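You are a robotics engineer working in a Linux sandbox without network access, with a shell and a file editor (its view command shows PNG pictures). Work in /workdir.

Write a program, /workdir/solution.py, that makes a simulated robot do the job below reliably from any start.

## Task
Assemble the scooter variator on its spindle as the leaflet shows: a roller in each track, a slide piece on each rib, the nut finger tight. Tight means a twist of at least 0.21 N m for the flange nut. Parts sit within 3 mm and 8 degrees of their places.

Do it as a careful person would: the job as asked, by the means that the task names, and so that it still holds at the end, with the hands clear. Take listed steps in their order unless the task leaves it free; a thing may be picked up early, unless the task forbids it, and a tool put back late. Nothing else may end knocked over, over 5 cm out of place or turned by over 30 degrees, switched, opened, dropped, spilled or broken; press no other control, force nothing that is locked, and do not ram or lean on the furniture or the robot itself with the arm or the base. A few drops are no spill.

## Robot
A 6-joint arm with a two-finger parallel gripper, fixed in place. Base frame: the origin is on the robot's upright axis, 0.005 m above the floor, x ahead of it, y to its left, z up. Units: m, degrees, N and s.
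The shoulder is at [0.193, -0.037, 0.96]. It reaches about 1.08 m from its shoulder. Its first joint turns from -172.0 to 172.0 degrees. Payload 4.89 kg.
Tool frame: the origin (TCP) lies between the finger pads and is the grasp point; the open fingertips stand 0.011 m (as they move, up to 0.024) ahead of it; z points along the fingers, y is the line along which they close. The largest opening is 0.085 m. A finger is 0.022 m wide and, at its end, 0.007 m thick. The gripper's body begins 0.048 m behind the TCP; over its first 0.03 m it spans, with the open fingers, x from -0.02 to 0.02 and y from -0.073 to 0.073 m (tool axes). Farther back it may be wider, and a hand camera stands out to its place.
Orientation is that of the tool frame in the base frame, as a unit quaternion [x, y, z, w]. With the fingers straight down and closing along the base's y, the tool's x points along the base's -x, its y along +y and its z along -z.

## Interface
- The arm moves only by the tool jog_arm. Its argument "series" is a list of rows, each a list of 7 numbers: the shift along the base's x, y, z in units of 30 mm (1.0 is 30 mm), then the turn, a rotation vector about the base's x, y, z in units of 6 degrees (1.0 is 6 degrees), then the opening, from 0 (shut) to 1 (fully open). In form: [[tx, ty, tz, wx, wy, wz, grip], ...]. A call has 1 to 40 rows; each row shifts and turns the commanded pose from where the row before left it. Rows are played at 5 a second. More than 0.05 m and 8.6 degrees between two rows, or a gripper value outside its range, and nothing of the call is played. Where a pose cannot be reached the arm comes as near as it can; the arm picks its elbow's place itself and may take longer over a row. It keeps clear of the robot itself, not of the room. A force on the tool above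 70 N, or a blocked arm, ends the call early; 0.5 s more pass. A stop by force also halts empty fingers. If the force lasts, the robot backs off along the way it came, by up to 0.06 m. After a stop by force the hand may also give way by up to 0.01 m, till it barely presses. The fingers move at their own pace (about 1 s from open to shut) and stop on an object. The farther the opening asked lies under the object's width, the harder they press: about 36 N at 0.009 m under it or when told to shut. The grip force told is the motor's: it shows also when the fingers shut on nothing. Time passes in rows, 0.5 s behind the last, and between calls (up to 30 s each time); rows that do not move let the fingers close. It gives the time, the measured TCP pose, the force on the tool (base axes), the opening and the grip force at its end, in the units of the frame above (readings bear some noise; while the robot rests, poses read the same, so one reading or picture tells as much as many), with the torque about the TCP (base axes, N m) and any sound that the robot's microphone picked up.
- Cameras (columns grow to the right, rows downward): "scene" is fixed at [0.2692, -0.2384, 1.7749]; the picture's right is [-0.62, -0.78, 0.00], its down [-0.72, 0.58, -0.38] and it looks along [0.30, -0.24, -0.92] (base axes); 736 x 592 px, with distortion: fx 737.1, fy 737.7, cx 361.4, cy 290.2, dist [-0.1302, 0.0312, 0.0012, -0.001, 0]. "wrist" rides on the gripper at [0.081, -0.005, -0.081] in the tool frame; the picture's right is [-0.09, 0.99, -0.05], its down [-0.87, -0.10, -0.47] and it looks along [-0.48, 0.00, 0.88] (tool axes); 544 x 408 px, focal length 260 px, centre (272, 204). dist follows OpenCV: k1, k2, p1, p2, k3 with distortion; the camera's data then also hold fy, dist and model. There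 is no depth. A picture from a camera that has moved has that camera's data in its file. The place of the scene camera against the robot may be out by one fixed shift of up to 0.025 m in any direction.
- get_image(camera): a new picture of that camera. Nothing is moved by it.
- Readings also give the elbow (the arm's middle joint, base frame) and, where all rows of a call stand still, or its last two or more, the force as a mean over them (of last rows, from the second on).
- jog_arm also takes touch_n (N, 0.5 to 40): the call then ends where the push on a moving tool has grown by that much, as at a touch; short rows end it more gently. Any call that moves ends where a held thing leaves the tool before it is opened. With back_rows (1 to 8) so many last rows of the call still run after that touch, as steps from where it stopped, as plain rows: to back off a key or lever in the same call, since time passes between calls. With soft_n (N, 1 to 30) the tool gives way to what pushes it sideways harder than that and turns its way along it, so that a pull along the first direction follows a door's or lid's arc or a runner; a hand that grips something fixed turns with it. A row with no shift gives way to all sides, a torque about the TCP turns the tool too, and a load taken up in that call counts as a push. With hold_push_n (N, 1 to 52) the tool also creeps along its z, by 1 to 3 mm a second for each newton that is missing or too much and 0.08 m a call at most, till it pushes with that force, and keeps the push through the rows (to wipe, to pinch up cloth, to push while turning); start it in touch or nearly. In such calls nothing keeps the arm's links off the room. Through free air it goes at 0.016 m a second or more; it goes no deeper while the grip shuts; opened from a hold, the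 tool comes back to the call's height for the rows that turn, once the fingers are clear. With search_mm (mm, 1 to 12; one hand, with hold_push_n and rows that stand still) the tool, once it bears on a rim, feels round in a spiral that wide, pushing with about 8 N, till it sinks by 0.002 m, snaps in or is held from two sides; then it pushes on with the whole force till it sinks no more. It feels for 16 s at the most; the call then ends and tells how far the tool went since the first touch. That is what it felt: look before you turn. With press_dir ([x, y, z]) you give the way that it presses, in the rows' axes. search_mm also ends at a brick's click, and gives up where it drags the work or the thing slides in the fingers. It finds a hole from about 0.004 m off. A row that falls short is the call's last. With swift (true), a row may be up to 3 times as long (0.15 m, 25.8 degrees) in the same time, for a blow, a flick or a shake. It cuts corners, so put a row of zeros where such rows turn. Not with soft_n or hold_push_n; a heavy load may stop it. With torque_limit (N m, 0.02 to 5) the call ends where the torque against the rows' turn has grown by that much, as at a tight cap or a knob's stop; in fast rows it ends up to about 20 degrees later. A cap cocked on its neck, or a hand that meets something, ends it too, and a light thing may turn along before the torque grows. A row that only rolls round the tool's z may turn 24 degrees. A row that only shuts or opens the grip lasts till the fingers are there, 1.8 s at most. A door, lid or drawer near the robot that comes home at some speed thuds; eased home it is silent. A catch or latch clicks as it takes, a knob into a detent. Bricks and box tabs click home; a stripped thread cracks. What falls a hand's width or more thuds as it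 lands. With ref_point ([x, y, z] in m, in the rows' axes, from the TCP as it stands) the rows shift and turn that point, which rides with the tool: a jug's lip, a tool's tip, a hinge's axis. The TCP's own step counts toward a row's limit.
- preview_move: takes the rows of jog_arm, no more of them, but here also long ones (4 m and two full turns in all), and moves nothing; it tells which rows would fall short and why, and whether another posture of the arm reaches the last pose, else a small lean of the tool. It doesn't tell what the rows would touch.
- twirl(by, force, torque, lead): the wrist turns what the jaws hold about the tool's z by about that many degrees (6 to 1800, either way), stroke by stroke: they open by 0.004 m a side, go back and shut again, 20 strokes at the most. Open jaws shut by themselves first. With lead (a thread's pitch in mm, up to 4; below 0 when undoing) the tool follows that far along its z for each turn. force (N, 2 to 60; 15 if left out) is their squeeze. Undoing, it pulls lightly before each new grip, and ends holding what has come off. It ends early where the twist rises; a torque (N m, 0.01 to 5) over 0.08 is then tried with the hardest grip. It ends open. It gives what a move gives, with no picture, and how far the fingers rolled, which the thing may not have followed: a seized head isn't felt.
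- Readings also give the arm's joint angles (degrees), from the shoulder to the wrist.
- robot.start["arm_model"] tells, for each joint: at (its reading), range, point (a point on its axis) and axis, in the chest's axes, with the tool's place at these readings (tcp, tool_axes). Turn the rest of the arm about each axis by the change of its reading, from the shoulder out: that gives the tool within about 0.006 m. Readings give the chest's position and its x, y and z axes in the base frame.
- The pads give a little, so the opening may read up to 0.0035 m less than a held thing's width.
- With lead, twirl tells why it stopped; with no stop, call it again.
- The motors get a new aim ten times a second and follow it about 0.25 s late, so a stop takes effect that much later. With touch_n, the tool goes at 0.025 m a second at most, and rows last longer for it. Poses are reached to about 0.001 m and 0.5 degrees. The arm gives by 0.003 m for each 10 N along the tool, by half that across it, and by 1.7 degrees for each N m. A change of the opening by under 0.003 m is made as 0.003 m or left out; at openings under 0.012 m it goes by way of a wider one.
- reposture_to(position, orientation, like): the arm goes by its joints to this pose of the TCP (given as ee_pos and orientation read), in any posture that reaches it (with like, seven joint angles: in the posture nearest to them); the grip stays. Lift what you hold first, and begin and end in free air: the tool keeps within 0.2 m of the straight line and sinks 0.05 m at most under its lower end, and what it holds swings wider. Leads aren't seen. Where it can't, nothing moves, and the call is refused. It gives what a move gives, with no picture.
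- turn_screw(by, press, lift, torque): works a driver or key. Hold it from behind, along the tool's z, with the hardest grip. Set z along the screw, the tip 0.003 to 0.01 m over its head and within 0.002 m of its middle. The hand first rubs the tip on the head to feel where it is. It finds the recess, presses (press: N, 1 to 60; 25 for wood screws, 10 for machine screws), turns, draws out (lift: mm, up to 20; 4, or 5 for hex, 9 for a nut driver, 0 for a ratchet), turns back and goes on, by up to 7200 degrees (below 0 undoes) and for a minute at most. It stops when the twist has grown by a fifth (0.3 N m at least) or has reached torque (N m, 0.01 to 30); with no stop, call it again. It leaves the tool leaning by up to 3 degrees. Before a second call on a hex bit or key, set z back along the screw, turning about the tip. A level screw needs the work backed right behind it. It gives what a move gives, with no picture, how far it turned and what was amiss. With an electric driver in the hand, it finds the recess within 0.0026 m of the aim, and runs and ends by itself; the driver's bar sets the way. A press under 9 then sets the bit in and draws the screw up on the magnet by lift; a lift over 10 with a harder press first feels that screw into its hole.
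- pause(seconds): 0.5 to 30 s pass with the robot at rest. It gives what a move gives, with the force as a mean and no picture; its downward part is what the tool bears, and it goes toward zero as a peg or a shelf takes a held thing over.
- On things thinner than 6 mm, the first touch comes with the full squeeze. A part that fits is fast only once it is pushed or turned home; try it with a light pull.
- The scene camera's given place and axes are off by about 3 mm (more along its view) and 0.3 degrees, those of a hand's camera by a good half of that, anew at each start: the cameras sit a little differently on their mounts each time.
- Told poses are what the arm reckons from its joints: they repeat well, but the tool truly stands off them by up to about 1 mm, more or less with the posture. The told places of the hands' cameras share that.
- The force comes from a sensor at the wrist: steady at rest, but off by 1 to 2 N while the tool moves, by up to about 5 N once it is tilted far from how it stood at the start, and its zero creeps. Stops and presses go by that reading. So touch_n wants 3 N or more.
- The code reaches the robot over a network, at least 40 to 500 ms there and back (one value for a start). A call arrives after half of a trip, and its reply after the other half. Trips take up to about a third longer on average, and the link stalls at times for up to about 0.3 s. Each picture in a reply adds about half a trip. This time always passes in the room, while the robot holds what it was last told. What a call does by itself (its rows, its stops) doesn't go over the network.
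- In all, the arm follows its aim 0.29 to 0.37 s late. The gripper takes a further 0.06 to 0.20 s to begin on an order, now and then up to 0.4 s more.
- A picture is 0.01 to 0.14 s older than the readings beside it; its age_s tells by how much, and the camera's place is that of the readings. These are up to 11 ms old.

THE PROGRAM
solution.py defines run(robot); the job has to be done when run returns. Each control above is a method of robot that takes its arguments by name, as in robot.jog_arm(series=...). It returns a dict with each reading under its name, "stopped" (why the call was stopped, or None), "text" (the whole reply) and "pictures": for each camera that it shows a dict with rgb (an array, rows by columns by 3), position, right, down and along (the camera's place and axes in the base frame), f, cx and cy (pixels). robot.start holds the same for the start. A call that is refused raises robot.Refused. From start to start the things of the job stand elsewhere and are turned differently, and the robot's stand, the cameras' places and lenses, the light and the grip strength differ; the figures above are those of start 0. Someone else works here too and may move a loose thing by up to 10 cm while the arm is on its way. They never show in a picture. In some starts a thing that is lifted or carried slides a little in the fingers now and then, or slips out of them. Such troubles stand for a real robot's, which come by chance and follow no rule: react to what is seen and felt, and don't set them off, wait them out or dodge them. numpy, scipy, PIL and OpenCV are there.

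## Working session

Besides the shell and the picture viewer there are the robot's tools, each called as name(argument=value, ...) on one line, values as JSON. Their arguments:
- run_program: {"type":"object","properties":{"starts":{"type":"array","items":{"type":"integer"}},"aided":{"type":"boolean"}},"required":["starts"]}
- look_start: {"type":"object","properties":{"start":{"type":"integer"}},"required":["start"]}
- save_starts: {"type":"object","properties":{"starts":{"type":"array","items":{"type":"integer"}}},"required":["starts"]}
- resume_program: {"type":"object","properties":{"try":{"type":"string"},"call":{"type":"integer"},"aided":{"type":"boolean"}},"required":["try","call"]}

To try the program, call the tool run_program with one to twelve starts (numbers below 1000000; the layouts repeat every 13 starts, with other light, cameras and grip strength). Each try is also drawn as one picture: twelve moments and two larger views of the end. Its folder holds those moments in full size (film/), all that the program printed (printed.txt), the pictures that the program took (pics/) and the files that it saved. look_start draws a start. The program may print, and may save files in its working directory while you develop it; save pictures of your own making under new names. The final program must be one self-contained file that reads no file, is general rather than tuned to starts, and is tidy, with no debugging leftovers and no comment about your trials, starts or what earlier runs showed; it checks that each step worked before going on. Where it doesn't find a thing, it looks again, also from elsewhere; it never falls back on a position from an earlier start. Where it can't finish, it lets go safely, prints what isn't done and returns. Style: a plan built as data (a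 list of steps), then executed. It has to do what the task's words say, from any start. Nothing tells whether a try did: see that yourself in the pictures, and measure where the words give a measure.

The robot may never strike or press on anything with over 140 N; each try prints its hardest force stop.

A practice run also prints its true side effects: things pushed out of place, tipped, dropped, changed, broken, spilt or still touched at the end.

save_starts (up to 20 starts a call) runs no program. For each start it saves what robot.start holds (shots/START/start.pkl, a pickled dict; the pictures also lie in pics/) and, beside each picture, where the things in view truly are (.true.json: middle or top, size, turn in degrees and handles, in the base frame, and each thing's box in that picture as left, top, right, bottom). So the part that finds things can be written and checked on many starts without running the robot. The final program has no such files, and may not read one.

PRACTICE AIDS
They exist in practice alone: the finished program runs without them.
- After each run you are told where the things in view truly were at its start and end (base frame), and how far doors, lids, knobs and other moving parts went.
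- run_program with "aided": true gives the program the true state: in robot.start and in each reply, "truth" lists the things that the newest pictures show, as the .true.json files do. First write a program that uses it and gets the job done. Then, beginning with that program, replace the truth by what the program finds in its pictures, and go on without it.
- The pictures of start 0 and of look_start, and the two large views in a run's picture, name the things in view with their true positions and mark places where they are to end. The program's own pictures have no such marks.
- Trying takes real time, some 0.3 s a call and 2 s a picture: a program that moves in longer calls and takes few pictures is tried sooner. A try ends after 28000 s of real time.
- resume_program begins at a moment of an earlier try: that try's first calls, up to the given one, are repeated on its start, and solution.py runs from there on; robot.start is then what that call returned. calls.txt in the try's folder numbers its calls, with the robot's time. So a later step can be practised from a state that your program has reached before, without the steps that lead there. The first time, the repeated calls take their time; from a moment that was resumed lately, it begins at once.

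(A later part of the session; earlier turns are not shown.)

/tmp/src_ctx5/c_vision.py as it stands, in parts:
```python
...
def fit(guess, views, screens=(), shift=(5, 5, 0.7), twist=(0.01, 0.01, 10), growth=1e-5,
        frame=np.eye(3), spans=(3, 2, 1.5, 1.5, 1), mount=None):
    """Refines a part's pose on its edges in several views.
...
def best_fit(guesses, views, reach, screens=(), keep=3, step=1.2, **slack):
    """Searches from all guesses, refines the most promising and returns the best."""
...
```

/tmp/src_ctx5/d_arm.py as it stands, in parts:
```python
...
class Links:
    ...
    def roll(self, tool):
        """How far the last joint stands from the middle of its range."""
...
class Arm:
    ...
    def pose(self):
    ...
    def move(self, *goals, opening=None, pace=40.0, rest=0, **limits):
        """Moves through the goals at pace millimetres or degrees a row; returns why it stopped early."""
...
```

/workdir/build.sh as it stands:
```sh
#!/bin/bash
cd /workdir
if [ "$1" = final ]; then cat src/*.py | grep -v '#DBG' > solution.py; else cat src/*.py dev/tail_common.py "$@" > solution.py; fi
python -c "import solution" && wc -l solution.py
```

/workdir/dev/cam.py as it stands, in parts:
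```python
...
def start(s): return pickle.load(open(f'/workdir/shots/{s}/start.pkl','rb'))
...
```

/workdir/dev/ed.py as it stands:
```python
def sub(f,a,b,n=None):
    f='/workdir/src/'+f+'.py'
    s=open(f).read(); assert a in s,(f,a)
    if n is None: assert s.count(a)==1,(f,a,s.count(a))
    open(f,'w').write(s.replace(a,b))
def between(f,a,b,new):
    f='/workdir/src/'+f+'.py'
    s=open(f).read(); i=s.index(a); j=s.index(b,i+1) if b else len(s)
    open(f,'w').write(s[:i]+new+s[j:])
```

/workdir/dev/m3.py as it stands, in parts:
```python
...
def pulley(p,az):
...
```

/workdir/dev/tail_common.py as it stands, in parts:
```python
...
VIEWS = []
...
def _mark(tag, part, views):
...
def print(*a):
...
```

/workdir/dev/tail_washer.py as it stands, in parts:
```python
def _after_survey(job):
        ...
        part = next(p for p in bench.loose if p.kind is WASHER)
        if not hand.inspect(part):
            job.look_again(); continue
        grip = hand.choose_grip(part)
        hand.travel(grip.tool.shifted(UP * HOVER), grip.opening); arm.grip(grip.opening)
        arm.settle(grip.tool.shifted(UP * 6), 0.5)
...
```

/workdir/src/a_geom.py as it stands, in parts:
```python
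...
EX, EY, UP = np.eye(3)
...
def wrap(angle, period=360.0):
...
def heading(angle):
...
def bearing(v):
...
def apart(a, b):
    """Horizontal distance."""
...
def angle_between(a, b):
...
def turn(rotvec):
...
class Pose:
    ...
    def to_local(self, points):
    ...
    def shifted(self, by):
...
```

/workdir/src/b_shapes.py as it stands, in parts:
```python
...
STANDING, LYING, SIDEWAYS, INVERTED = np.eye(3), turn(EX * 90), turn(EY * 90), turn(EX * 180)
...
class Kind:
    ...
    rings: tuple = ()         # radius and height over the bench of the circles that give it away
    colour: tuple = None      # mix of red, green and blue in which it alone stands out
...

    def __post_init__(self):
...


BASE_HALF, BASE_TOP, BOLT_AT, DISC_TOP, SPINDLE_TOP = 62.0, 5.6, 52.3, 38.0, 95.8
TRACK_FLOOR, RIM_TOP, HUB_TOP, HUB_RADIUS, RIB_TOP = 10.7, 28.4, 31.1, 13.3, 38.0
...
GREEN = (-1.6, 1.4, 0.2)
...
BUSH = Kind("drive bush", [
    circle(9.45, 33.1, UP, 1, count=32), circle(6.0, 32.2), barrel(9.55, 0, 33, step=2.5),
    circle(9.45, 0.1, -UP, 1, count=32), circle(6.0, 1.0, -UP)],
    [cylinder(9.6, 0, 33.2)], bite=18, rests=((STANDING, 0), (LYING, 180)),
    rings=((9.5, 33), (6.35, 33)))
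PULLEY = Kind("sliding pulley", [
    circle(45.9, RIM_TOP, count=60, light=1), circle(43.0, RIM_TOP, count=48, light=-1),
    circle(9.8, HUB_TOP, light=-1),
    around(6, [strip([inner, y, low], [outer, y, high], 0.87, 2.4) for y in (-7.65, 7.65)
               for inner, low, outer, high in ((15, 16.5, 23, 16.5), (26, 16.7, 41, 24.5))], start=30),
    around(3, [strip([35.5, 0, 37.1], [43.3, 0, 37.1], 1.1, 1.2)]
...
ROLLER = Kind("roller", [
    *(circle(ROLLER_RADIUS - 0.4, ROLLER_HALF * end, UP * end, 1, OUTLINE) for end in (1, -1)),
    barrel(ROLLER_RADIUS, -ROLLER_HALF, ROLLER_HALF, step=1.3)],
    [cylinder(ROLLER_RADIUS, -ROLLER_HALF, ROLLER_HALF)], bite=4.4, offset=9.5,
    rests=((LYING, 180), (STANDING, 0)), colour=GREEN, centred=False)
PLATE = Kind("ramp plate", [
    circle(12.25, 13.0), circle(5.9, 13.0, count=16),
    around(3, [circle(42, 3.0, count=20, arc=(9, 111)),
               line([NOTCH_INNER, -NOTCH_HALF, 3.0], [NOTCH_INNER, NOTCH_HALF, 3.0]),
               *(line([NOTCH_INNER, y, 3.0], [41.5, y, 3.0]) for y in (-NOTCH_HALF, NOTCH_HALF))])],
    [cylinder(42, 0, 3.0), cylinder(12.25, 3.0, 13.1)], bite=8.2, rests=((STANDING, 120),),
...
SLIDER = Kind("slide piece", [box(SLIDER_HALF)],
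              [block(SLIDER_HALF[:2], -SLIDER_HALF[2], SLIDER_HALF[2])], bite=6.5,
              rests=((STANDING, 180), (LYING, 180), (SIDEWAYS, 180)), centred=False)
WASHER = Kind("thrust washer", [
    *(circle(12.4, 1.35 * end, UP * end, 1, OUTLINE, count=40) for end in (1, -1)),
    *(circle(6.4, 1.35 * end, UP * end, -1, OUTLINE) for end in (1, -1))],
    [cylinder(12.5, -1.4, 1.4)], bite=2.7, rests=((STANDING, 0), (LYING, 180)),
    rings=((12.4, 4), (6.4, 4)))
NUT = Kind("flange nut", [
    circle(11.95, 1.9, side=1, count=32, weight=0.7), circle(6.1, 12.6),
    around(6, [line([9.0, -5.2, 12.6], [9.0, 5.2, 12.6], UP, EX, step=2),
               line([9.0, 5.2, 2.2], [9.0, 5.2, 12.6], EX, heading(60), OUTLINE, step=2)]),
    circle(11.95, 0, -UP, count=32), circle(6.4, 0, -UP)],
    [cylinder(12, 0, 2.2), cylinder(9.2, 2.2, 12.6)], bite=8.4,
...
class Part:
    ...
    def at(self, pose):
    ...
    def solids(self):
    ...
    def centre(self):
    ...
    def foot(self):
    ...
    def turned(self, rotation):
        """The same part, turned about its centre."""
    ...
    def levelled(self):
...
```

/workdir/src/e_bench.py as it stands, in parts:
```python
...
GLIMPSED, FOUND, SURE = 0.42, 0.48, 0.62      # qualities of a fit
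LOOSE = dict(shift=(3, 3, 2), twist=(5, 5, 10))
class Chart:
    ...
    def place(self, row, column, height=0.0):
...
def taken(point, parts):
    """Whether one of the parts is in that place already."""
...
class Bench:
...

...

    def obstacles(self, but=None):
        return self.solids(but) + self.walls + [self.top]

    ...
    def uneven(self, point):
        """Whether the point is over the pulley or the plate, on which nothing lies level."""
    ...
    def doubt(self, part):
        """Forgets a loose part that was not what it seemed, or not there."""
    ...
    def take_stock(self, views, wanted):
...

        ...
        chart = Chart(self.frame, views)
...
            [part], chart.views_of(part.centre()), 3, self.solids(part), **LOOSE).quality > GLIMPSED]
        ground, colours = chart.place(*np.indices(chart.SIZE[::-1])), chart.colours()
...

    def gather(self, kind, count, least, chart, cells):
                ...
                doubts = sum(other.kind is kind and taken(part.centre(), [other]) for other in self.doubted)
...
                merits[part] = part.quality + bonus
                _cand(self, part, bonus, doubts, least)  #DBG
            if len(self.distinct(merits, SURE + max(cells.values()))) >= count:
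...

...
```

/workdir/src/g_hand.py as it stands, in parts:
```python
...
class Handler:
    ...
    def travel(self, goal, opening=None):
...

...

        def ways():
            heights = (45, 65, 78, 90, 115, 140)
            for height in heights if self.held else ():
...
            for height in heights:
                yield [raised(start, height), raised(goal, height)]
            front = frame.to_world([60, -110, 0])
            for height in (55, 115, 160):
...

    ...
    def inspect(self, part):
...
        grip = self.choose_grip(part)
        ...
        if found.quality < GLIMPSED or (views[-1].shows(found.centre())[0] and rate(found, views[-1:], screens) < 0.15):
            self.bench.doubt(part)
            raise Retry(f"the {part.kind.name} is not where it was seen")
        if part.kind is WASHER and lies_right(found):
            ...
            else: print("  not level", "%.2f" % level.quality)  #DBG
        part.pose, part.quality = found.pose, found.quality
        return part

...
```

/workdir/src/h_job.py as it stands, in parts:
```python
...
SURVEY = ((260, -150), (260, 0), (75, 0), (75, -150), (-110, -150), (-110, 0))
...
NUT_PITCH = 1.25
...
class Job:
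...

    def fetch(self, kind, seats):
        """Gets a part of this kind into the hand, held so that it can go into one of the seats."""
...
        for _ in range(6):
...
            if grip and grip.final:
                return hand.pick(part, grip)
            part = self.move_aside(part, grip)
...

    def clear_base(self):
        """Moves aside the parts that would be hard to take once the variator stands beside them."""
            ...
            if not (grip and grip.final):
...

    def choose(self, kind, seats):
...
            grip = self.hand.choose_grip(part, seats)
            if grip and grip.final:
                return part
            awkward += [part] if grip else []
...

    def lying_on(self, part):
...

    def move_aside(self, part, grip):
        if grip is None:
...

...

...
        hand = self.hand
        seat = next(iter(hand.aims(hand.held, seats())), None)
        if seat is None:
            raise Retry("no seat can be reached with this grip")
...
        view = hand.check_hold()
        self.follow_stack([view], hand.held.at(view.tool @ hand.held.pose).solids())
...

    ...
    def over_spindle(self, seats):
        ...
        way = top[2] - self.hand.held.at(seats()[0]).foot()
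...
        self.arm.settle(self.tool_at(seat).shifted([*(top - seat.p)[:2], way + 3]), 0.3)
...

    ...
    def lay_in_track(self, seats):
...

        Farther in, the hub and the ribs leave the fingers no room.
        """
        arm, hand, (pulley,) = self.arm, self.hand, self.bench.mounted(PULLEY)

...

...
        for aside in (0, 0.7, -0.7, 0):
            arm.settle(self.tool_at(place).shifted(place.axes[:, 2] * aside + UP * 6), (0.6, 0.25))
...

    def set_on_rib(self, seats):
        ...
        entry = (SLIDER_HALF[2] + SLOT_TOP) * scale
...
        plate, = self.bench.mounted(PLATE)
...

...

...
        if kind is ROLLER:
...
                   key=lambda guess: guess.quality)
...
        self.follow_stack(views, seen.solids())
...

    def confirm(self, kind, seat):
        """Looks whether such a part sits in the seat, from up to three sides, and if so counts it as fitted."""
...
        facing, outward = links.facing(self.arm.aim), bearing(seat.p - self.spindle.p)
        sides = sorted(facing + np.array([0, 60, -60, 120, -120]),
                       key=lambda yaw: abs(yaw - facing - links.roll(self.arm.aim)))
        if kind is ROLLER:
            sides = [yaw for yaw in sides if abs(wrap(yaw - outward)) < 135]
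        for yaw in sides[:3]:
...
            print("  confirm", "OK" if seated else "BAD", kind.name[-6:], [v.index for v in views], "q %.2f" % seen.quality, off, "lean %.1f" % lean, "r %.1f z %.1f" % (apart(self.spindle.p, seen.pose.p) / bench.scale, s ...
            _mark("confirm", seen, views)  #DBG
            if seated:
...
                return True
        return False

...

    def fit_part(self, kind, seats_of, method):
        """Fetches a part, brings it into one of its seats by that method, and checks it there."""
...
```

```bash
cd /workdir/dev && python - <<'EOF'
from ed import *
between('g_hand','        def ways():','            front = frame.to_world','''        def approach():
            """A load is turned beside the variator, and taken round it if it is not to go over it."""
            near = next((p for p in np.linspace(start.p, goal.p, 30) if apart(p, frame.p) < 115), goal.p)
            first, last = ([bearing(p - frame.p), apart(p, frame.p)] for p in (near, goal.p))
            last[0] = first[0] + wrap(last[0] - first[0])
            arc = np.linspace(first, last, 2 + int(abs(last[0] - first[0]) / 25))[:-1]
            return [Pose([*frame.p[:2], start.p[2]] + heading(angle) * radius, goal.axes)
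                    for angle, radius in (arc if last[1] > BASE_HALF else arc[:1])]

        def ways():
            heights = (45, 65, 78, 90, 115, 140)
            for height in heights if self.held else ():
                near = approach()
                yield [raised(start, 45), raised(near[0], 45), *(raised(pose, height) for pose in (*near, goal))]
            for height in heights:
                yield [raised(start, height), raised(goal, height)]
''')
sub('h_job','ATTEMPTS = 8','ATTEMPTS = 10')
between('h_job','    def fetch(','    def clear_base','''    def fetch(self, kind, seats):
        """Gets a part of this kind into the hand, held so that it can go into one of the seats."""
        hand, part = self.hand, self.choose(kind, seats)
        for burden in self.lying_on(part):
            self.move_aside(burden, hand.choose_grip(hand.inspect(burden)))
        for _ in range(6):
            grip = hand.choose_grip(hand.inspect(part), seats)
            if grip and grip.final:
                return hand.pick(part, grip)
            part = self.move_aside(part, grip)
        raise Retry(f"the {kind.name} did not come to lie the right way up")

''')
sub('h_job','''                if not hand.inspect(part):
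                    raise Retry(f"the {part.kind.name} is not where it was seen")
                self.move_aside(part, hand.choose_grip(part))
''','''                self.move_aside(part, hand.choose_grip(hand.inspect(part)))
''')
between('h_job','    def choose(','    def move_aside','''    def choose(self, kind, seats):
        """The loose part of this kind to take next: one that has strayed onto the work, or the easiest."""
        parts = sorted((part for part in self.bench.loose if part.kind is kind), key=lambda part: -part.quality)
        if not parts:
            raise Retry(f"no {kind.name} is in sight")
        strays = [part for part in parts if part.quality > FOUND and self.bench.uneven(part.centre())]
        awkward = []
        for part in [] if strays or len(parts) == 1 else parts:
            grip = self.hand.choose_grip(part, seats)
            if grip and grip.final:
                return part
            awkward += [part] if grip else []
        return (strays + awkward + parts)[0]

    def lying_on(self, part):
        return [other for other in self.bench.loose if part.kind.large and not other.kind.large
                and apart(other.centre(), part.centre()) < part.kind.radius * part.scale + 5]

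''')
sub('g_hand','"""Measures a loose part from close by; False if it is not where it was seen."""','"""Measures a loose part anew from close by, and returns it."""')
sub('g_hand','''            self.bench.doubt(part)
            return False''','''            self.bench.doubt(part)
            raise Retry(f"the {part.kind.name} is not where it was seen")''')
sub('g_hand','''        part.pose, part.quality = found.pose, found.quality
        return True''','''        part.pose, part.quality = found.pose, found.quality
        return part''')
between('h_job','    def hover(','        view = hand.check_hold()','''    def hover(self, seats, height, outward=0):
        """Brings the held part that far over and outside a seat, and sees how both stand; returns the seat."""
        hand = self.hand
        seat = next(iter(hand.aims(hand.held, seats())), None)
        if seat is None:
            raise Retry("no seat can be reached with this grip")
        hand.travel(self.tool_at(seat).shifted(UP * height + heading(seat.yaw) * outward))
''')
sub('h_job','seat = self.hover(seats, way)','seat = self.hover(seats, way + 12)')
sub('h_job','seat = self.hover(seats, entry)','seat = self.hover(seats, entry + 12)')
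sub('h_job','''        """Lowers the roller between the walls at a track's upper end, from where it rolls home.

        Farther in, the hub and the ribs leave the fingers no room.
        """''','''        """Leads the roller over the rim into a track's upper end, from where it rolls home.

        Farther in, the hub and the ribs leave the fingers no room.
        """''')
sub('h_job','''        place = self.hover(lambda: [upper_end(seat) for seat in seats()], 10)
''','''        place = self.hover(lambda: [upper_end(seat) for seat in seats()], 14, outward=31)
        below_rim = pulley.pose.p[2] + RIM_TOP * pulley.scale - hand.held.at(place).foot()
        over = self.tool_at(place).shifted(UP * (below_rim + 3))
        arm.move(over.shifted(heading(place.yaw) * 22), over, pace=12)
''')
between('h_job','    def confirm(','    def fit_part','''    def look_into(self, part, yaw, lifts=(0,)):
        """Looks toward yaw for a part that should be there, or that much higher; returns it and the views."""
        bench, kind = self.bench, part.kind
        screens = [solid for other in [bench.base] + bench.fitted for solid in other.solids()]
        guesses = [part.turned(turn(UP * by)) for by in (range(0, kind.rests[0][1], 6) if kind.centred else ())]
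        if kind is ROLLER:
            askew = [part.pose.axes[:, 0] * by for by in (-50, -35, 35, 50)] + [UP * 90]
            guesses += [part.at(part.pose.shifted(UP * 2)).turned(turn(by)) for by in askew]
        views = self.hand.look_closely(part.at(part.pose.shifted(UP * np.mean(lifts))), yaw, (30, 0))
        seen = max((best_fit([guess.at(guess.pose.shifted(UP * lift)) for guess in [part] + guesses],
                             views, 3, screens, keep=5, **LOOSE) for lift in lifts), key=lambda guess: guess.quality)
        if kind is WASHER and not darkens_hub(seen, views):
            seen.quality = 0.0
        self.follow_stack(views, seen.solids())
        return seen, views

    def confirm(self, kind, seat):
        """Looks whether such a part sits in the seat, from up to three sides, and if so counts it as fitted."""
        bench, links, part = self.bench, self.arm.links, Part(kind, seat, self.bench.scale)
        facing, outward = links.facing(self.arm.aim), bearing(seat.p - self.spindle.p)
        sides = sorted(facing + np.array([0, 60, -60, 120, -120]),
                       key=lambda yaw: abs(yaw - facing - links.roll(self.arm.aim)))
        if kind is ROLLER:
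            sides = [yaw for yaw in sides if abs(wrap(yaw - outward)) < 135]
        for yaw in sides[:3]:
            seen, views = self.look_into(part, yaw)
            off = seen.centre() - part.centre()
            lean = abs(wrap(angle_between(seen.pose.axes[:, 2], seat.axes[:, 2]), 180))
            seated = seen.quality > FOUND and np.hypot(*off[:2]) < 4 and abs(off[2]) < 2.2 and lean < 10
            print("  confirm", "OK" if seated else "BAD", kind.name[-6:], [v.index for v in views], "q %.2f" % seen.quality, off, "lean %.1f" % lean, "r %.1f z %.1f" % (apart(self.spindle.p, seen.pose.p) / bench.scale, self.spindle.to_local(seen.pose.p)[2] / bench.scale), "t", self.arm.reading["clock"])  #DBG
            _mark("confirm", seen, views)  #DBG
            if seated:
                bench.fitted.append(fit(seen.levelled(), views, bench.stack(), spans=(1.5, 1, 1)))
                return True
        return False

    def search_seats(self, kind, seats):
        """Looks for a missing part in its seats and up the spindle, and counts what is there as loose."""
        bench, top = self.bench, self.spindle.p[2] + SPINDLE_TOP * self.bench.scale
        for seat in seats[:1] if kind.centred else seats:
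            lifts = np.arange(0, top - seat.p[2] if kind.centred else 1, 3)
            seen, views = self.look_into(Part(kind, seat, bench.scale), self.arm.links.facing(self.arm.aim), lifts)
            print("  search seat again", kind.name[-6:], [v.index for v in views], "q %.2f" % seen.quality, self.spindle.to_local(seen.pose.p), "tilt %.0f" % seen.pose.tilt)  #DBG
            _mark("seat", seen, views)  #DBG
            if seen.quality > FOUND:
                bench.loose = [part for part in bench.loose if not taken(part.centre(), [seen])] + [seen]

    def found_in_seat(self, kind, seats):
        """Whether a part that is missing, or was taken for loose, turns out to sit in one of the seats."""
        bench = self.bench
        if sum(part.kind is kind and part.quality > FOUND for part in bench.loose) < self.missing()[kind]:
            self.search_seats(kind, seats)
        for part in [part for part in bench.loose if part.kind is kind]:
            seat = nearest_seat(seats, part.pose)
            if np.linalg.norm(part.at(seat).centre() - part.centre()) < 6 and self.confirm(kind, seat):
                bench.loose.remove(part)
                return True
        return False

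''')
sub('h_job','''        screens = [solid for other in [bench.base] + bench.fitted for solid in other.solids()]
''','')
sub('h_job','views, 3, screens, keep=5, **LOOSE) for lift in lifts), key=lambda guess: guess.quality)','''views, 3, bench.stack(), keep=5, **LOOSE) for lift in lifts),
                   key=lambda guess: guess.quality)''')
sub('e_bench','''    def obstacles(self''','''    def stack(self):
        return [solid for part in [self.base] + self.fitted for solid in part.solids()]

    def obstacles(self''')
sub('e_bench','''                merits[part] = part.quality + bonus - 0.15 * doubts
''','''                part.quality -= 0.15 * doubts
                merits[part] = part.quality + bonus
''')
sub('e_bench','''        self.loose = [part for part in self.loose if best_fit(
''','''        self.loose = [part for part in self.loose if wanted[part.kind] and part.quality > FOUND and best_fit(
''')
sub('b_shapes','''    colour: tuple = None      # mix of red, green and blue in which it alone stands out
''','''    colour: tuple = None      # mix of red, green and blue in which it alone stands out
    centred: bool = True      # whether the spindle goes through it
''')
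sub('b_shapes','(STANDING, 0)), colour=GREEN)','(STANDING, 0)), colour=GREEN, centred=False)')
sub('b_shapes','(SIDEWAYS, 180)))','(SIDEWAYS, 180)), centred=False)')
EOF
cat > tail_drop.py <<'EOF'
_travel = Handler.travel; _hover = Job.hover; _DROPPED = set(); _RNG = []
def _dropping_hover(self, seats, height, outward=0):
    seat = _hover(self, seats, height, outward); arm = self.arm
    if not _RNG: _RNG.append(np.random.default_rng(int(self.bench.scale * 1e6)))
    rng = _RNG[0]; n = len(self.bench.fitted); kind = self.hand.held.kind
    if n not in _DROPPED:
        _DROPPED.add(n)
        if rng.random() < DROP.get(kind, 0):
            out = heading(rng.uniform(0, 360) if kind.centred else seat.yaw + rng.uniform(-90, 90)) * rng.choice([0, 0, 0, 10, 25, 50])
            arm.move(arm.aim.shifted(out + UP * 2))
            print('DROP again', kind.name, out.round(), len(VIEWS))
            asked = arm.asked_opening; arm.grip(arm.opening + 5); arm.grip(asked); self.hand.check_load()
    return seat
Job.hover = _dropping_hover
DROP = {BUSH: .5, PULLEY: .35, ROLLER: .2, PLATE: .5, SLIDER: .4, WASHER: .7, NUT: .9}
EOF
cd ..; ./build.sh dev/tail_drop.py; python - <<'EOF'
import re,glob,numpy as np
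L=[float(m) for f in glob.glob('/workdir/runs/01[78]_*/log.txt') for m in re.findall(r'confirm OK roller.*lean ([\d.]+)',open(f).read())]; print(np.percentile(L,[50,90,100]))
EOF
```

```text
2076 solution.py
[1.4 2.6 4.7]
```

run_program(starts=[26,27,29,30,33,38], aided=true)

```text
start 26: the program ran to its end; ended at 1307 s after 687 calls; force stops 0; side effects: none; picture: runs/024_start26/film.png
truly, at the start (base frame, m): steel drive bush middle [0.586, -0.378, 0.752], turned -45.0 degrees; sliding pulley middle [0.801, -0.302, 0.754], turned -142.0 degrees; green roller middle [0.571, -0.734, 0.743], turned 92.0 degrees; green roller middle [0.578, -0.437, 0.743], turned 111.0 degrees; green roller middle [0.639, -0.581, 0.743], turned -100.0 degrees; green roller middle [0.735, -0.324, 0.743], turned 19.0 degrees; green roller middle [0.464, -0.704, 0.743], turned 125.0 degrees; green roller middle [0.693, -0.295, 0.743], turned -176.0 degrees; gold ramp plate middle [0.845, -0.398, 0.742], turned -64.0 degrees; white slide piece middle [0.737, -0.534, 0.743], turned 177.0 degrees; white slide piece middle [0.662, -0.313, 0.743], turned 65.0 degrees; white slide piece middle [0.648, -0.28, 0.743], turned -17.0 degrees; black thrust washer middle [0.513, -0.529, 0.748], turned -158.0 degrees; flange nut middle [0.519, -0.37, 0.741], turned -50.0 degrees
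truly, at the end (base frame, m): sliding pulley middle [0.694, -0.441, 0.793], turned -142.0 degrees; gold ramp plate middle [0.693, -0.441, 0.814], turned -22.0 degrees; white slide piece middle [0.68, -0.475, 0.811], turned -112.0 degrees; white slide piece middle [0.671, -0.412, 0.811], turned 128.0 degrees; white slide piece middle [0.73, -0.436, 0.811], turned 8.0 degrees; black thrust washer middle [0.692, -0.441, 0.822], turned -53.0 degrees; flange nut middle [0.693, -0.441, 0.829], turned -66.0 degrees; scooter variator leaflet middle [0.844, -0.647, 0.875], turned -142.0 degrees
drive bush onto the spindle: the part slipped out of the fingers; trying again
slide piece 1 onto a rib: the part slipped out of the fingers; trying again
slide piece 3 onto a rib: the part slipped out of the fingers; trying again
thrust washer onto the spindle: the part slipped out of the fingers; trying again
flange nut on and finger tight: the part slipped out of the fingers; trying again
flange nut on and finger tight: the flange nut is not where it was seen; trying again
flange nut on and finger tight: the flange nut is not where it was seen; trying again

start 27: the program ran to its end; ended at 1252 s after 682 calls; force stops 0; side effects: none; picture: runs/024_start27/film.png
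truly, at the start (base frame, m): steel drive bush middle [0.787, -0.077, 0.764], turned 10.0 degrees; sliding pulley middle [0.686, 0.299, 0.766], turned 136.0 degrees; green roller middle [0.869, 0.126, 0.755], turned 58.0 degrees; green roller middle [0.666, 0.2, 0.755], turned 177.0 degrees; green roller middle [0.697, -0.172, 0.755], turned 112.0 degrees; green roller middle [0.567, 0.05, 0.755], turned -171.0 degrees; green roller middle [0.758, -0.112, 0.755], turned -134.0 degrees; green roller middle [0.843, 0.051, 0.755], turned 169.0 degrees; gold ramp plate middle [0.835, 0.359, 0.754], turned 45.0 degrees; white slide piece middle [0.653, -0.061, 0.765], turned -161.0 degrees; white slide piece middle [0.545, -0.018, 0.755], turned 156.0 degrees; white slide piece middle [0.599, 0.316, 0.755], turned 56.0 degrees; black thrust washer middle [0.695, -0.035, 0.762], turned -109.0 degrees; flange nut middle [0.643, 0.421, 0.753], turned 150.0 degrees
truly, at the end (base frame, m): sliding pulley middle [0.746, 0.184, 0.803], turned 144.0 degrees; gold ramp plate middle [0.746, 0.184, 0.824], turned 24.0 degrees; white slide piece middle [0.711, 0.188, 0.821], turned 174.0 degrees; white slide piece middle [0.76, 0.152, 0.821], turned -66.0 degrees; white slide piece middle [0.766, 0.213, 0.821], turned 55.0 degrees; black thrust washer middle [0.741, 0.158, 0.821], turned -116.0 degrees; flange nut middle [0.643, 0.421, 0.753], turned 150.0 degrees; scooter variator leaflet middle [0.992, 0.084, 0.878], turned -99.0 degrees
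drive bush onto the spindle: the part slipped out of the fingers; trying again
sliding pulley over the bush: the drive bush is not where it was seen; trying again
ramp plate over the ribs: the part slipped out of the fingers; trying again
ramp plate over the ribs: the part slipped out of the fingers; trying again
slide piece 3 onto a rib: the part slipped out of the fingers; trying again
thrust washer onto the spindle: the part slipped out of the fingers; trying again
thrust washer onto the spindle: the fingers did not close on the part as planned; trying again
thrust washer onto the spindle: the thrust washer is not where it was seen; trying again
thrust washer onto the spindle: the thrust washer is not where it was seen; trying again
thrust washer onto the spindle: the thrust washer cannot be seen from anywhere; trying again
thrust washer onto the spindle: the thrust washer cannot be seen from anywhere; trying again
thrust washer onto the spindle: the thrust washer cannot be seen from anywhere; trying again
thrust washer onto the spindle: the thrust washer cannot be seen from anywhere; trying again
thrust washer onto the spindle: the thrust washer cannot be seen from anywhere; trying again
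thrust washer onto the spindle: the thrust washer cannot be seen from anywhere; trying again
Stopped: 10 attempts came to nothing

start 29: the program ran to its end; ended at 1233 s after 570 calls; force stops 0; side effects: none; picture: runs/024_start29/film.png
truly, at the start (base frame, m): steel drive bush middle [0.696, 0.168, 0.761], turned -45.0 degrees; sliding pulley middle [0.629, 0.222, 0.764], turned 151.0 degrees; green roller middle [0.719, -0.013, 0.762], turned 49.0 degrees; green roller middle [0.62, -0.136, 0.752], turned -49.0 degrees; green roller middle [0.703, -0.156, 0.752], turned -19.0 degrees; green roller middle [0.872, -0.157, 0.752], turned 28.0 degrees; green roller middle [0.874, 0.196, 0.752], turned -44.0 degrees; green roller middle [0.686, 0.068, 0.752], turned 174.0 degrees; gold ramp plate middle [0.855, 0.305, 0.751], turned 137.0 degrees; white slide piece middle [0.658, 0.134, 0.752], turned -35.0 degrees; white slide piece middle [0.78, 0.254, 0.752], turned 41.0 degrees; white slide piece middle [0.917, 0.156, 0.752], turned 104.0 degrees; black thrust washer middle [0.713, -0.103, 0.757], turned -87.0 degrees; flange nut middle [0.612, 0.083, 0.75], turned -162.0 degrees
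truly, at the end (base frame, m): sliding pulley middle [0.781, 0.135, 0.803], turned 144.0 degrees; gold ramp plate middle [0.782, 0.136, 0.825], turned 144.0 degrees; white slide piece middle [0.797, 0.101, 0.822], turned -66.0 degrees; white slide piece middle [0.744, 0.139, 0.822], turned 175.0 degrees; white slide piece middle [0.804, 0.166, 0.822], turned 54.0 degrees; black thrust washer middle [0.782, 0.135, 0.833], turned -142.0 degrees; flange nut middle [0.782, 0.135, 0.841], turned 28.0 degrees; scooter variator leaflet middle [1.055, 0.072, 0.878], turned -105.0 degrees
drive bush onto the spindle: the part slipped out of the fingers; trying again
sliding pulley over the bush: the drive bush is not where it was seen; trying again
roller 5 into a track: the part slipped out of the fingers; trying again
ramp plate over the ribs: the part slipped out of the fingers; trying again
ramp plate over the ribs: the part slipped out of the fingers; trying again
thrust washer onto the spindle: the part slipped out of the fingers; trying again

start 30: the program ran to its end; ended at 1567 s after 704 calls; force stops 0; side effects: none; picture: runs/024_start30/film.png
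truly, at the start (base frame, m): steel drive bush middle [0.62, 0.097, 0.758], turned 99.0 degrees; sliding pulley middle [0.633, 0.399, 0.761], turned -140.0 degrees; green roller middle [0.725, 0.079, 0.759], turned 56.0 degrees; green roller middle [0.77, 0.164, 0.759], turned 6.0 degrees; green roller middle [0.925, 0.155, 0.749], turned -106.0 degrees; green roller middle [0.914, -0.042, 0.749], turned 133.0 degrees; green roller middle [0.619, 0.181, 0.749], turned -61.0 degrees; green roller middle [0.833, 0.33, 0.755], turned -138.0 degrees; gold ramp plate middle [0.88, 0.398, 0.748], turned -92.0 degrees; white slide piece middle [0.686, 0.208, 0.749], turned -70.0 degrees; white slide piece middle [0.853, 0.269, 0.755], turned -35.0 degrees; white slide piece middle [0.696, 0.244, 0.749], turned 109.0 degrees; black thrust washer middle [0.751, 0.037, 0.755], turned -99.0 degrees; flange nut middle [0.686, 0.305, 0.747], turned -3.0 degrees
truly, at the end (base frame, m): sliding pulley middle [0.796, 0.27, 0.801], turned 148.0 degrees; gold ramp plate middle [0.796, 0.269, 0.822], turned -92.0 degrees; white slide piece middle [0.62, 0.463, 0.746], turned -60.0 degrees; white slide piece middle [0.816, 0.302, 0.82], turned 58.0 degrees; white slide piece middle [0.758, 0.271, 0.82], turned 177.0 degrees; black thrust washer middle [0.795, 0.269, 0.831], turned -109.0 degrees; flange nut middle [0.796, 0.269, 0.839], turned 74.0 degrees; scooter variator leaflet middle [1.065, 0.205, 0.864], turned -94.0 degrees
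sliding pulley over the bush: the sliding pulley is not where it was seen; trying again
sliding pulley over the bush: the part slipped out of the fingers; trying again
ramp plate over the ribs: the part slipped out of the fingers; trying again
slide piece 2 onto a rib: the part slipped out of the fingers; trying again
slide piece 3 onto a rib: the slide piece is not where it was seen; trying again
slide piece 3 onto a rib: the part slipped out of the fingers; trying again
thrust washer onto the spindle: the part slipped out of the fingers; trying again
thrust washer onto the spindle: the thrust washer is not where it was seen; trying again
thrust washer onto the spindle: the thrust washer is not where it was seen; trying again
thrust washer onto the spindle: the part has turned in the fingers; trying again

start 33: the program ran to its end; ended at 1458 s after 771 calls; force stops 0; side effects: none; picture: runs/024_start33/film.png
truly, at the start (base frame, m): steel drive bush middle [0.684, 0.228, 0.751], turned -46.0 degrees; sliding pulley middle [0.73, 0.341, 0.754], turned 169.0 degrees; green roller middle [0.62, 0.099, 0.742], turned -2.0 degrees; green roller middle [0.818, 0.015, 0.752], turned -10.0 degrees; green roller middle [0.656, -0.16, 0.742], turned -165.0 degrees; green roller middle [0.835, 0.293, 0.742], turned 35.0 degrees; green roller middle [0.92, 0.195, 0.742], turned 1.0 degrees; green roller middle [0.865, 0.216, 0.748], turned 18.0 degrees; gold ramp plate middle [0.84, 0.358, 0.741], turned -30.0 degrees; white slide piece middle [0.656, 0.259, 0.742], turned 134.0 degrees; white slide piece middle [0.663, -0.104, 0.742], turned -94.0 degrees; white slide piece middle [0.656, 0.147, 0.742], turned -94.0 degrees; black thrust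 washer middle [0.778, 0.046, 0.748], turned -113.0 degrees; flange nut middle [0.692, 0.186, 0.74], turned -144.0 degrees
truly, at the end (base frame, m): sliding pulley middle [0.813, 0.192, 0.793], turned 137.0 degrees; green roller middle [0.797, 0.207, 0.793], turned -44.0 degrees; green roller middle [0.818, 0.214, 0.793], turned 77.0 degrees; gold ramp plate middle [0.812, 0.191, 0.814], turned 16.0 degrees; white slide piece middle [0.838, 0.219, 0.811], turned 47.0 degrees; white slide piece middle [0.823, 0.156, 0.812], turned -74.0 degrees; white slide piece middle [0.776, 0.2, 0.811], turned 166.0 degrees; black thrust washer middle [0.812, 0.191, 0.822], turned -98.0 degrees; flange nut middle [0.812, 0.191, 0.83], turned -37.0 degrees; scooter variator leaflet middle [1.065, 0.114, 0.857], turned -95.0 degrees
roller 3 into a track: the part slipped out of the fingers; trying again
ramp plate over the ribs: the part slipped out of the fingers; trying again
slide piece 3 onto a rib: the part slipped out of the fingers; trying again
slide piece 3 onto a rib: the slide piece did not come to lie the right way up; trying again
flange nut on and finger tight: the part slipped out of the fingers; trying again
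flange nut on and finger tight: the flange nut is not where it was seen; trying again

start 38: the program ran to its end; ended at 1055 s after 607 calls; force stops 0; side effects: none; picture: runs/024_start38/film.png
truly, at the start (base frame, m): steel drive bush middle [0.762, -0.033, 0.766], turned -61.0 degrees; sliding pulley middle [0.705, 0.481, 0.768], turned 100.0 degrees; green roller middle [0.909, 0.014, 0.756], turned -167.0 degrees; green roller middle [0.636, 0.026, 0.756], turned 21.0 degrees; green roller middle [0.877, 0.226, 0.756], turned 108.0 degrees; green roller middle [0.883, 0.544, 0.756], turned 49.0 degrees; green roller middle [0.857, 0.266, 0.767], turned 119.0 degrees; green roller middle [0.804, 0.271, 0.762], turned -89.0 degrees; gold ramp plate middle [0.809, 0.434, 0.755], turned -103.0 degrees; white slide piece middle [0.83, 0.221, 0.767], turned 60.0 degrees; white slide piece middle [0.628, 0.356, 0.757], turned 115.0 degrees; white slide piece middle [0.629, 0.112, 0.757], turned -73.0 degrees; black thrust washer middle [0.829, 0.179, 0.763], turned -62.0 degrees; flange nut middle [0.709, 0.296, 0.755], turned -163.0 degrees
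truly, at the end (base frame, m): steel drive bush middle [0.805, 0.324, 0.805], turned -31.0 degrees; sliding pulley middle [0.806, 0.324, 0.807], turned 28.0 degrees; green roller middle [0.805, 0.303, 0.807], turned 91.0 degrees; green roller middle [0.786, 0.314, 0.807], turned -153.0 degrees; green roller middle [0.825, 0.334, 0.807], turned 28.0 degrees; green roller middle [0.807, 0.347, 0.807], turned 87.0 degrees; green roller middle [0.824, 0.313, 0.807], turned -33.0 degrees; green roller middle [0.79, 0.3, 0.812], turned -125.0 degrees; gold ramp plate middle [0.809, 0.434, 0.755], turned -103.0 degrees; white slide piece middle [0.83, 0.221, 0.767], turned 60.0 degrees; white slide piece middle [0.628, 0.356, 0.757], turned 115.0 degrees; white slide piece middle [0.629, 0.112, 0.757], turned -73.0 degrees; black thrust washer middle [0.829, 0.179, 0.763], turned -62.0 degrees; flange nut middle [0.709, 0.296, 0.755], turned -163.0 degrees; scooter variator leaflet middle [1.076, 0.281, 0.877], turned -105.0 degrees
drive bush onto the spindle: the part slipped out of the fingers; trying again
sliding pulley over the bush: the part did not go down the spindle; trying again
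roller 1 into a track: the roller is not where it was seen; trying again
roller 6 into a track: the part slipped out of the fingers; trying again
roller 6 into a track: the roller is not where it was seen; trying again
roller 6 into a track: the roller is not where it was seen; trying again
roller 6 into a track: the roller is not where it was seen; trying again
roller 6 into a track: the roller is not where it was seen; trying again
roller 6 into a track: the roller is not where it was seen; trying again
roller 6 into a track: the roller is not where it was seen; trying again
roller 6 into a track: the roller is not where it was seen; trying again
roller 6 into a track: the roller is not where it was seen; trying again
roller 6 into a track: the roller is not where it was seen; trying again
Stopped: 10 attempts came to nothing
```

```bash
cd /workdir && wc -l src/*.py && cat build.sh && cat dev/st.sh && ls runs | tail -20
```

```text
   152 src/a_geom.py
   246 src/b_shapes.py
   262 src/c_vision.py
   165 src/d_arm.py
   263 src/e_bench.py
   133 src/f_grips.py
   289 src/g_hand.py
   505 src/h_job.py
  2015 total
#!/bin/bash
cd /workdir
if [ "$1" = final ]; then cat src/*.py | grep -v '#DBG' > solution.py; else cat src/*.py dev/tail_common.py "$@" > solution.py; fi
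python -c "import solution" && wc -l solution.py
#!/bin/bash
# st.sh RUN : one-line summaries
for r in /workdir/runs/$1_start*; do echo "== $(basename $r): OK $(grep -c 'confirm OK' $r/log.txt) $(grep 'confirm OK' $r/log.txt | tail -1 | sed 's/.* t /t /') $(tail -1 $r/log.txt)"; grep -E "BAD|again|Stopped|LOST|SLID|STOP.*(force|block)|heard|set down|Error|tight way|not level|nudge" $r/log.txt | cut -c1-${W:-150} | head -${N:-14}; done
019_start27
019_start29
019_start30
019_start33
019_start38
020_start0
020_start1
020_start2
020_start4
020_start6
020_start7
021_start4
022_start4
023_start4
024_start26
024_start27
024_start29
024_start30
024_start33
024_start38
```

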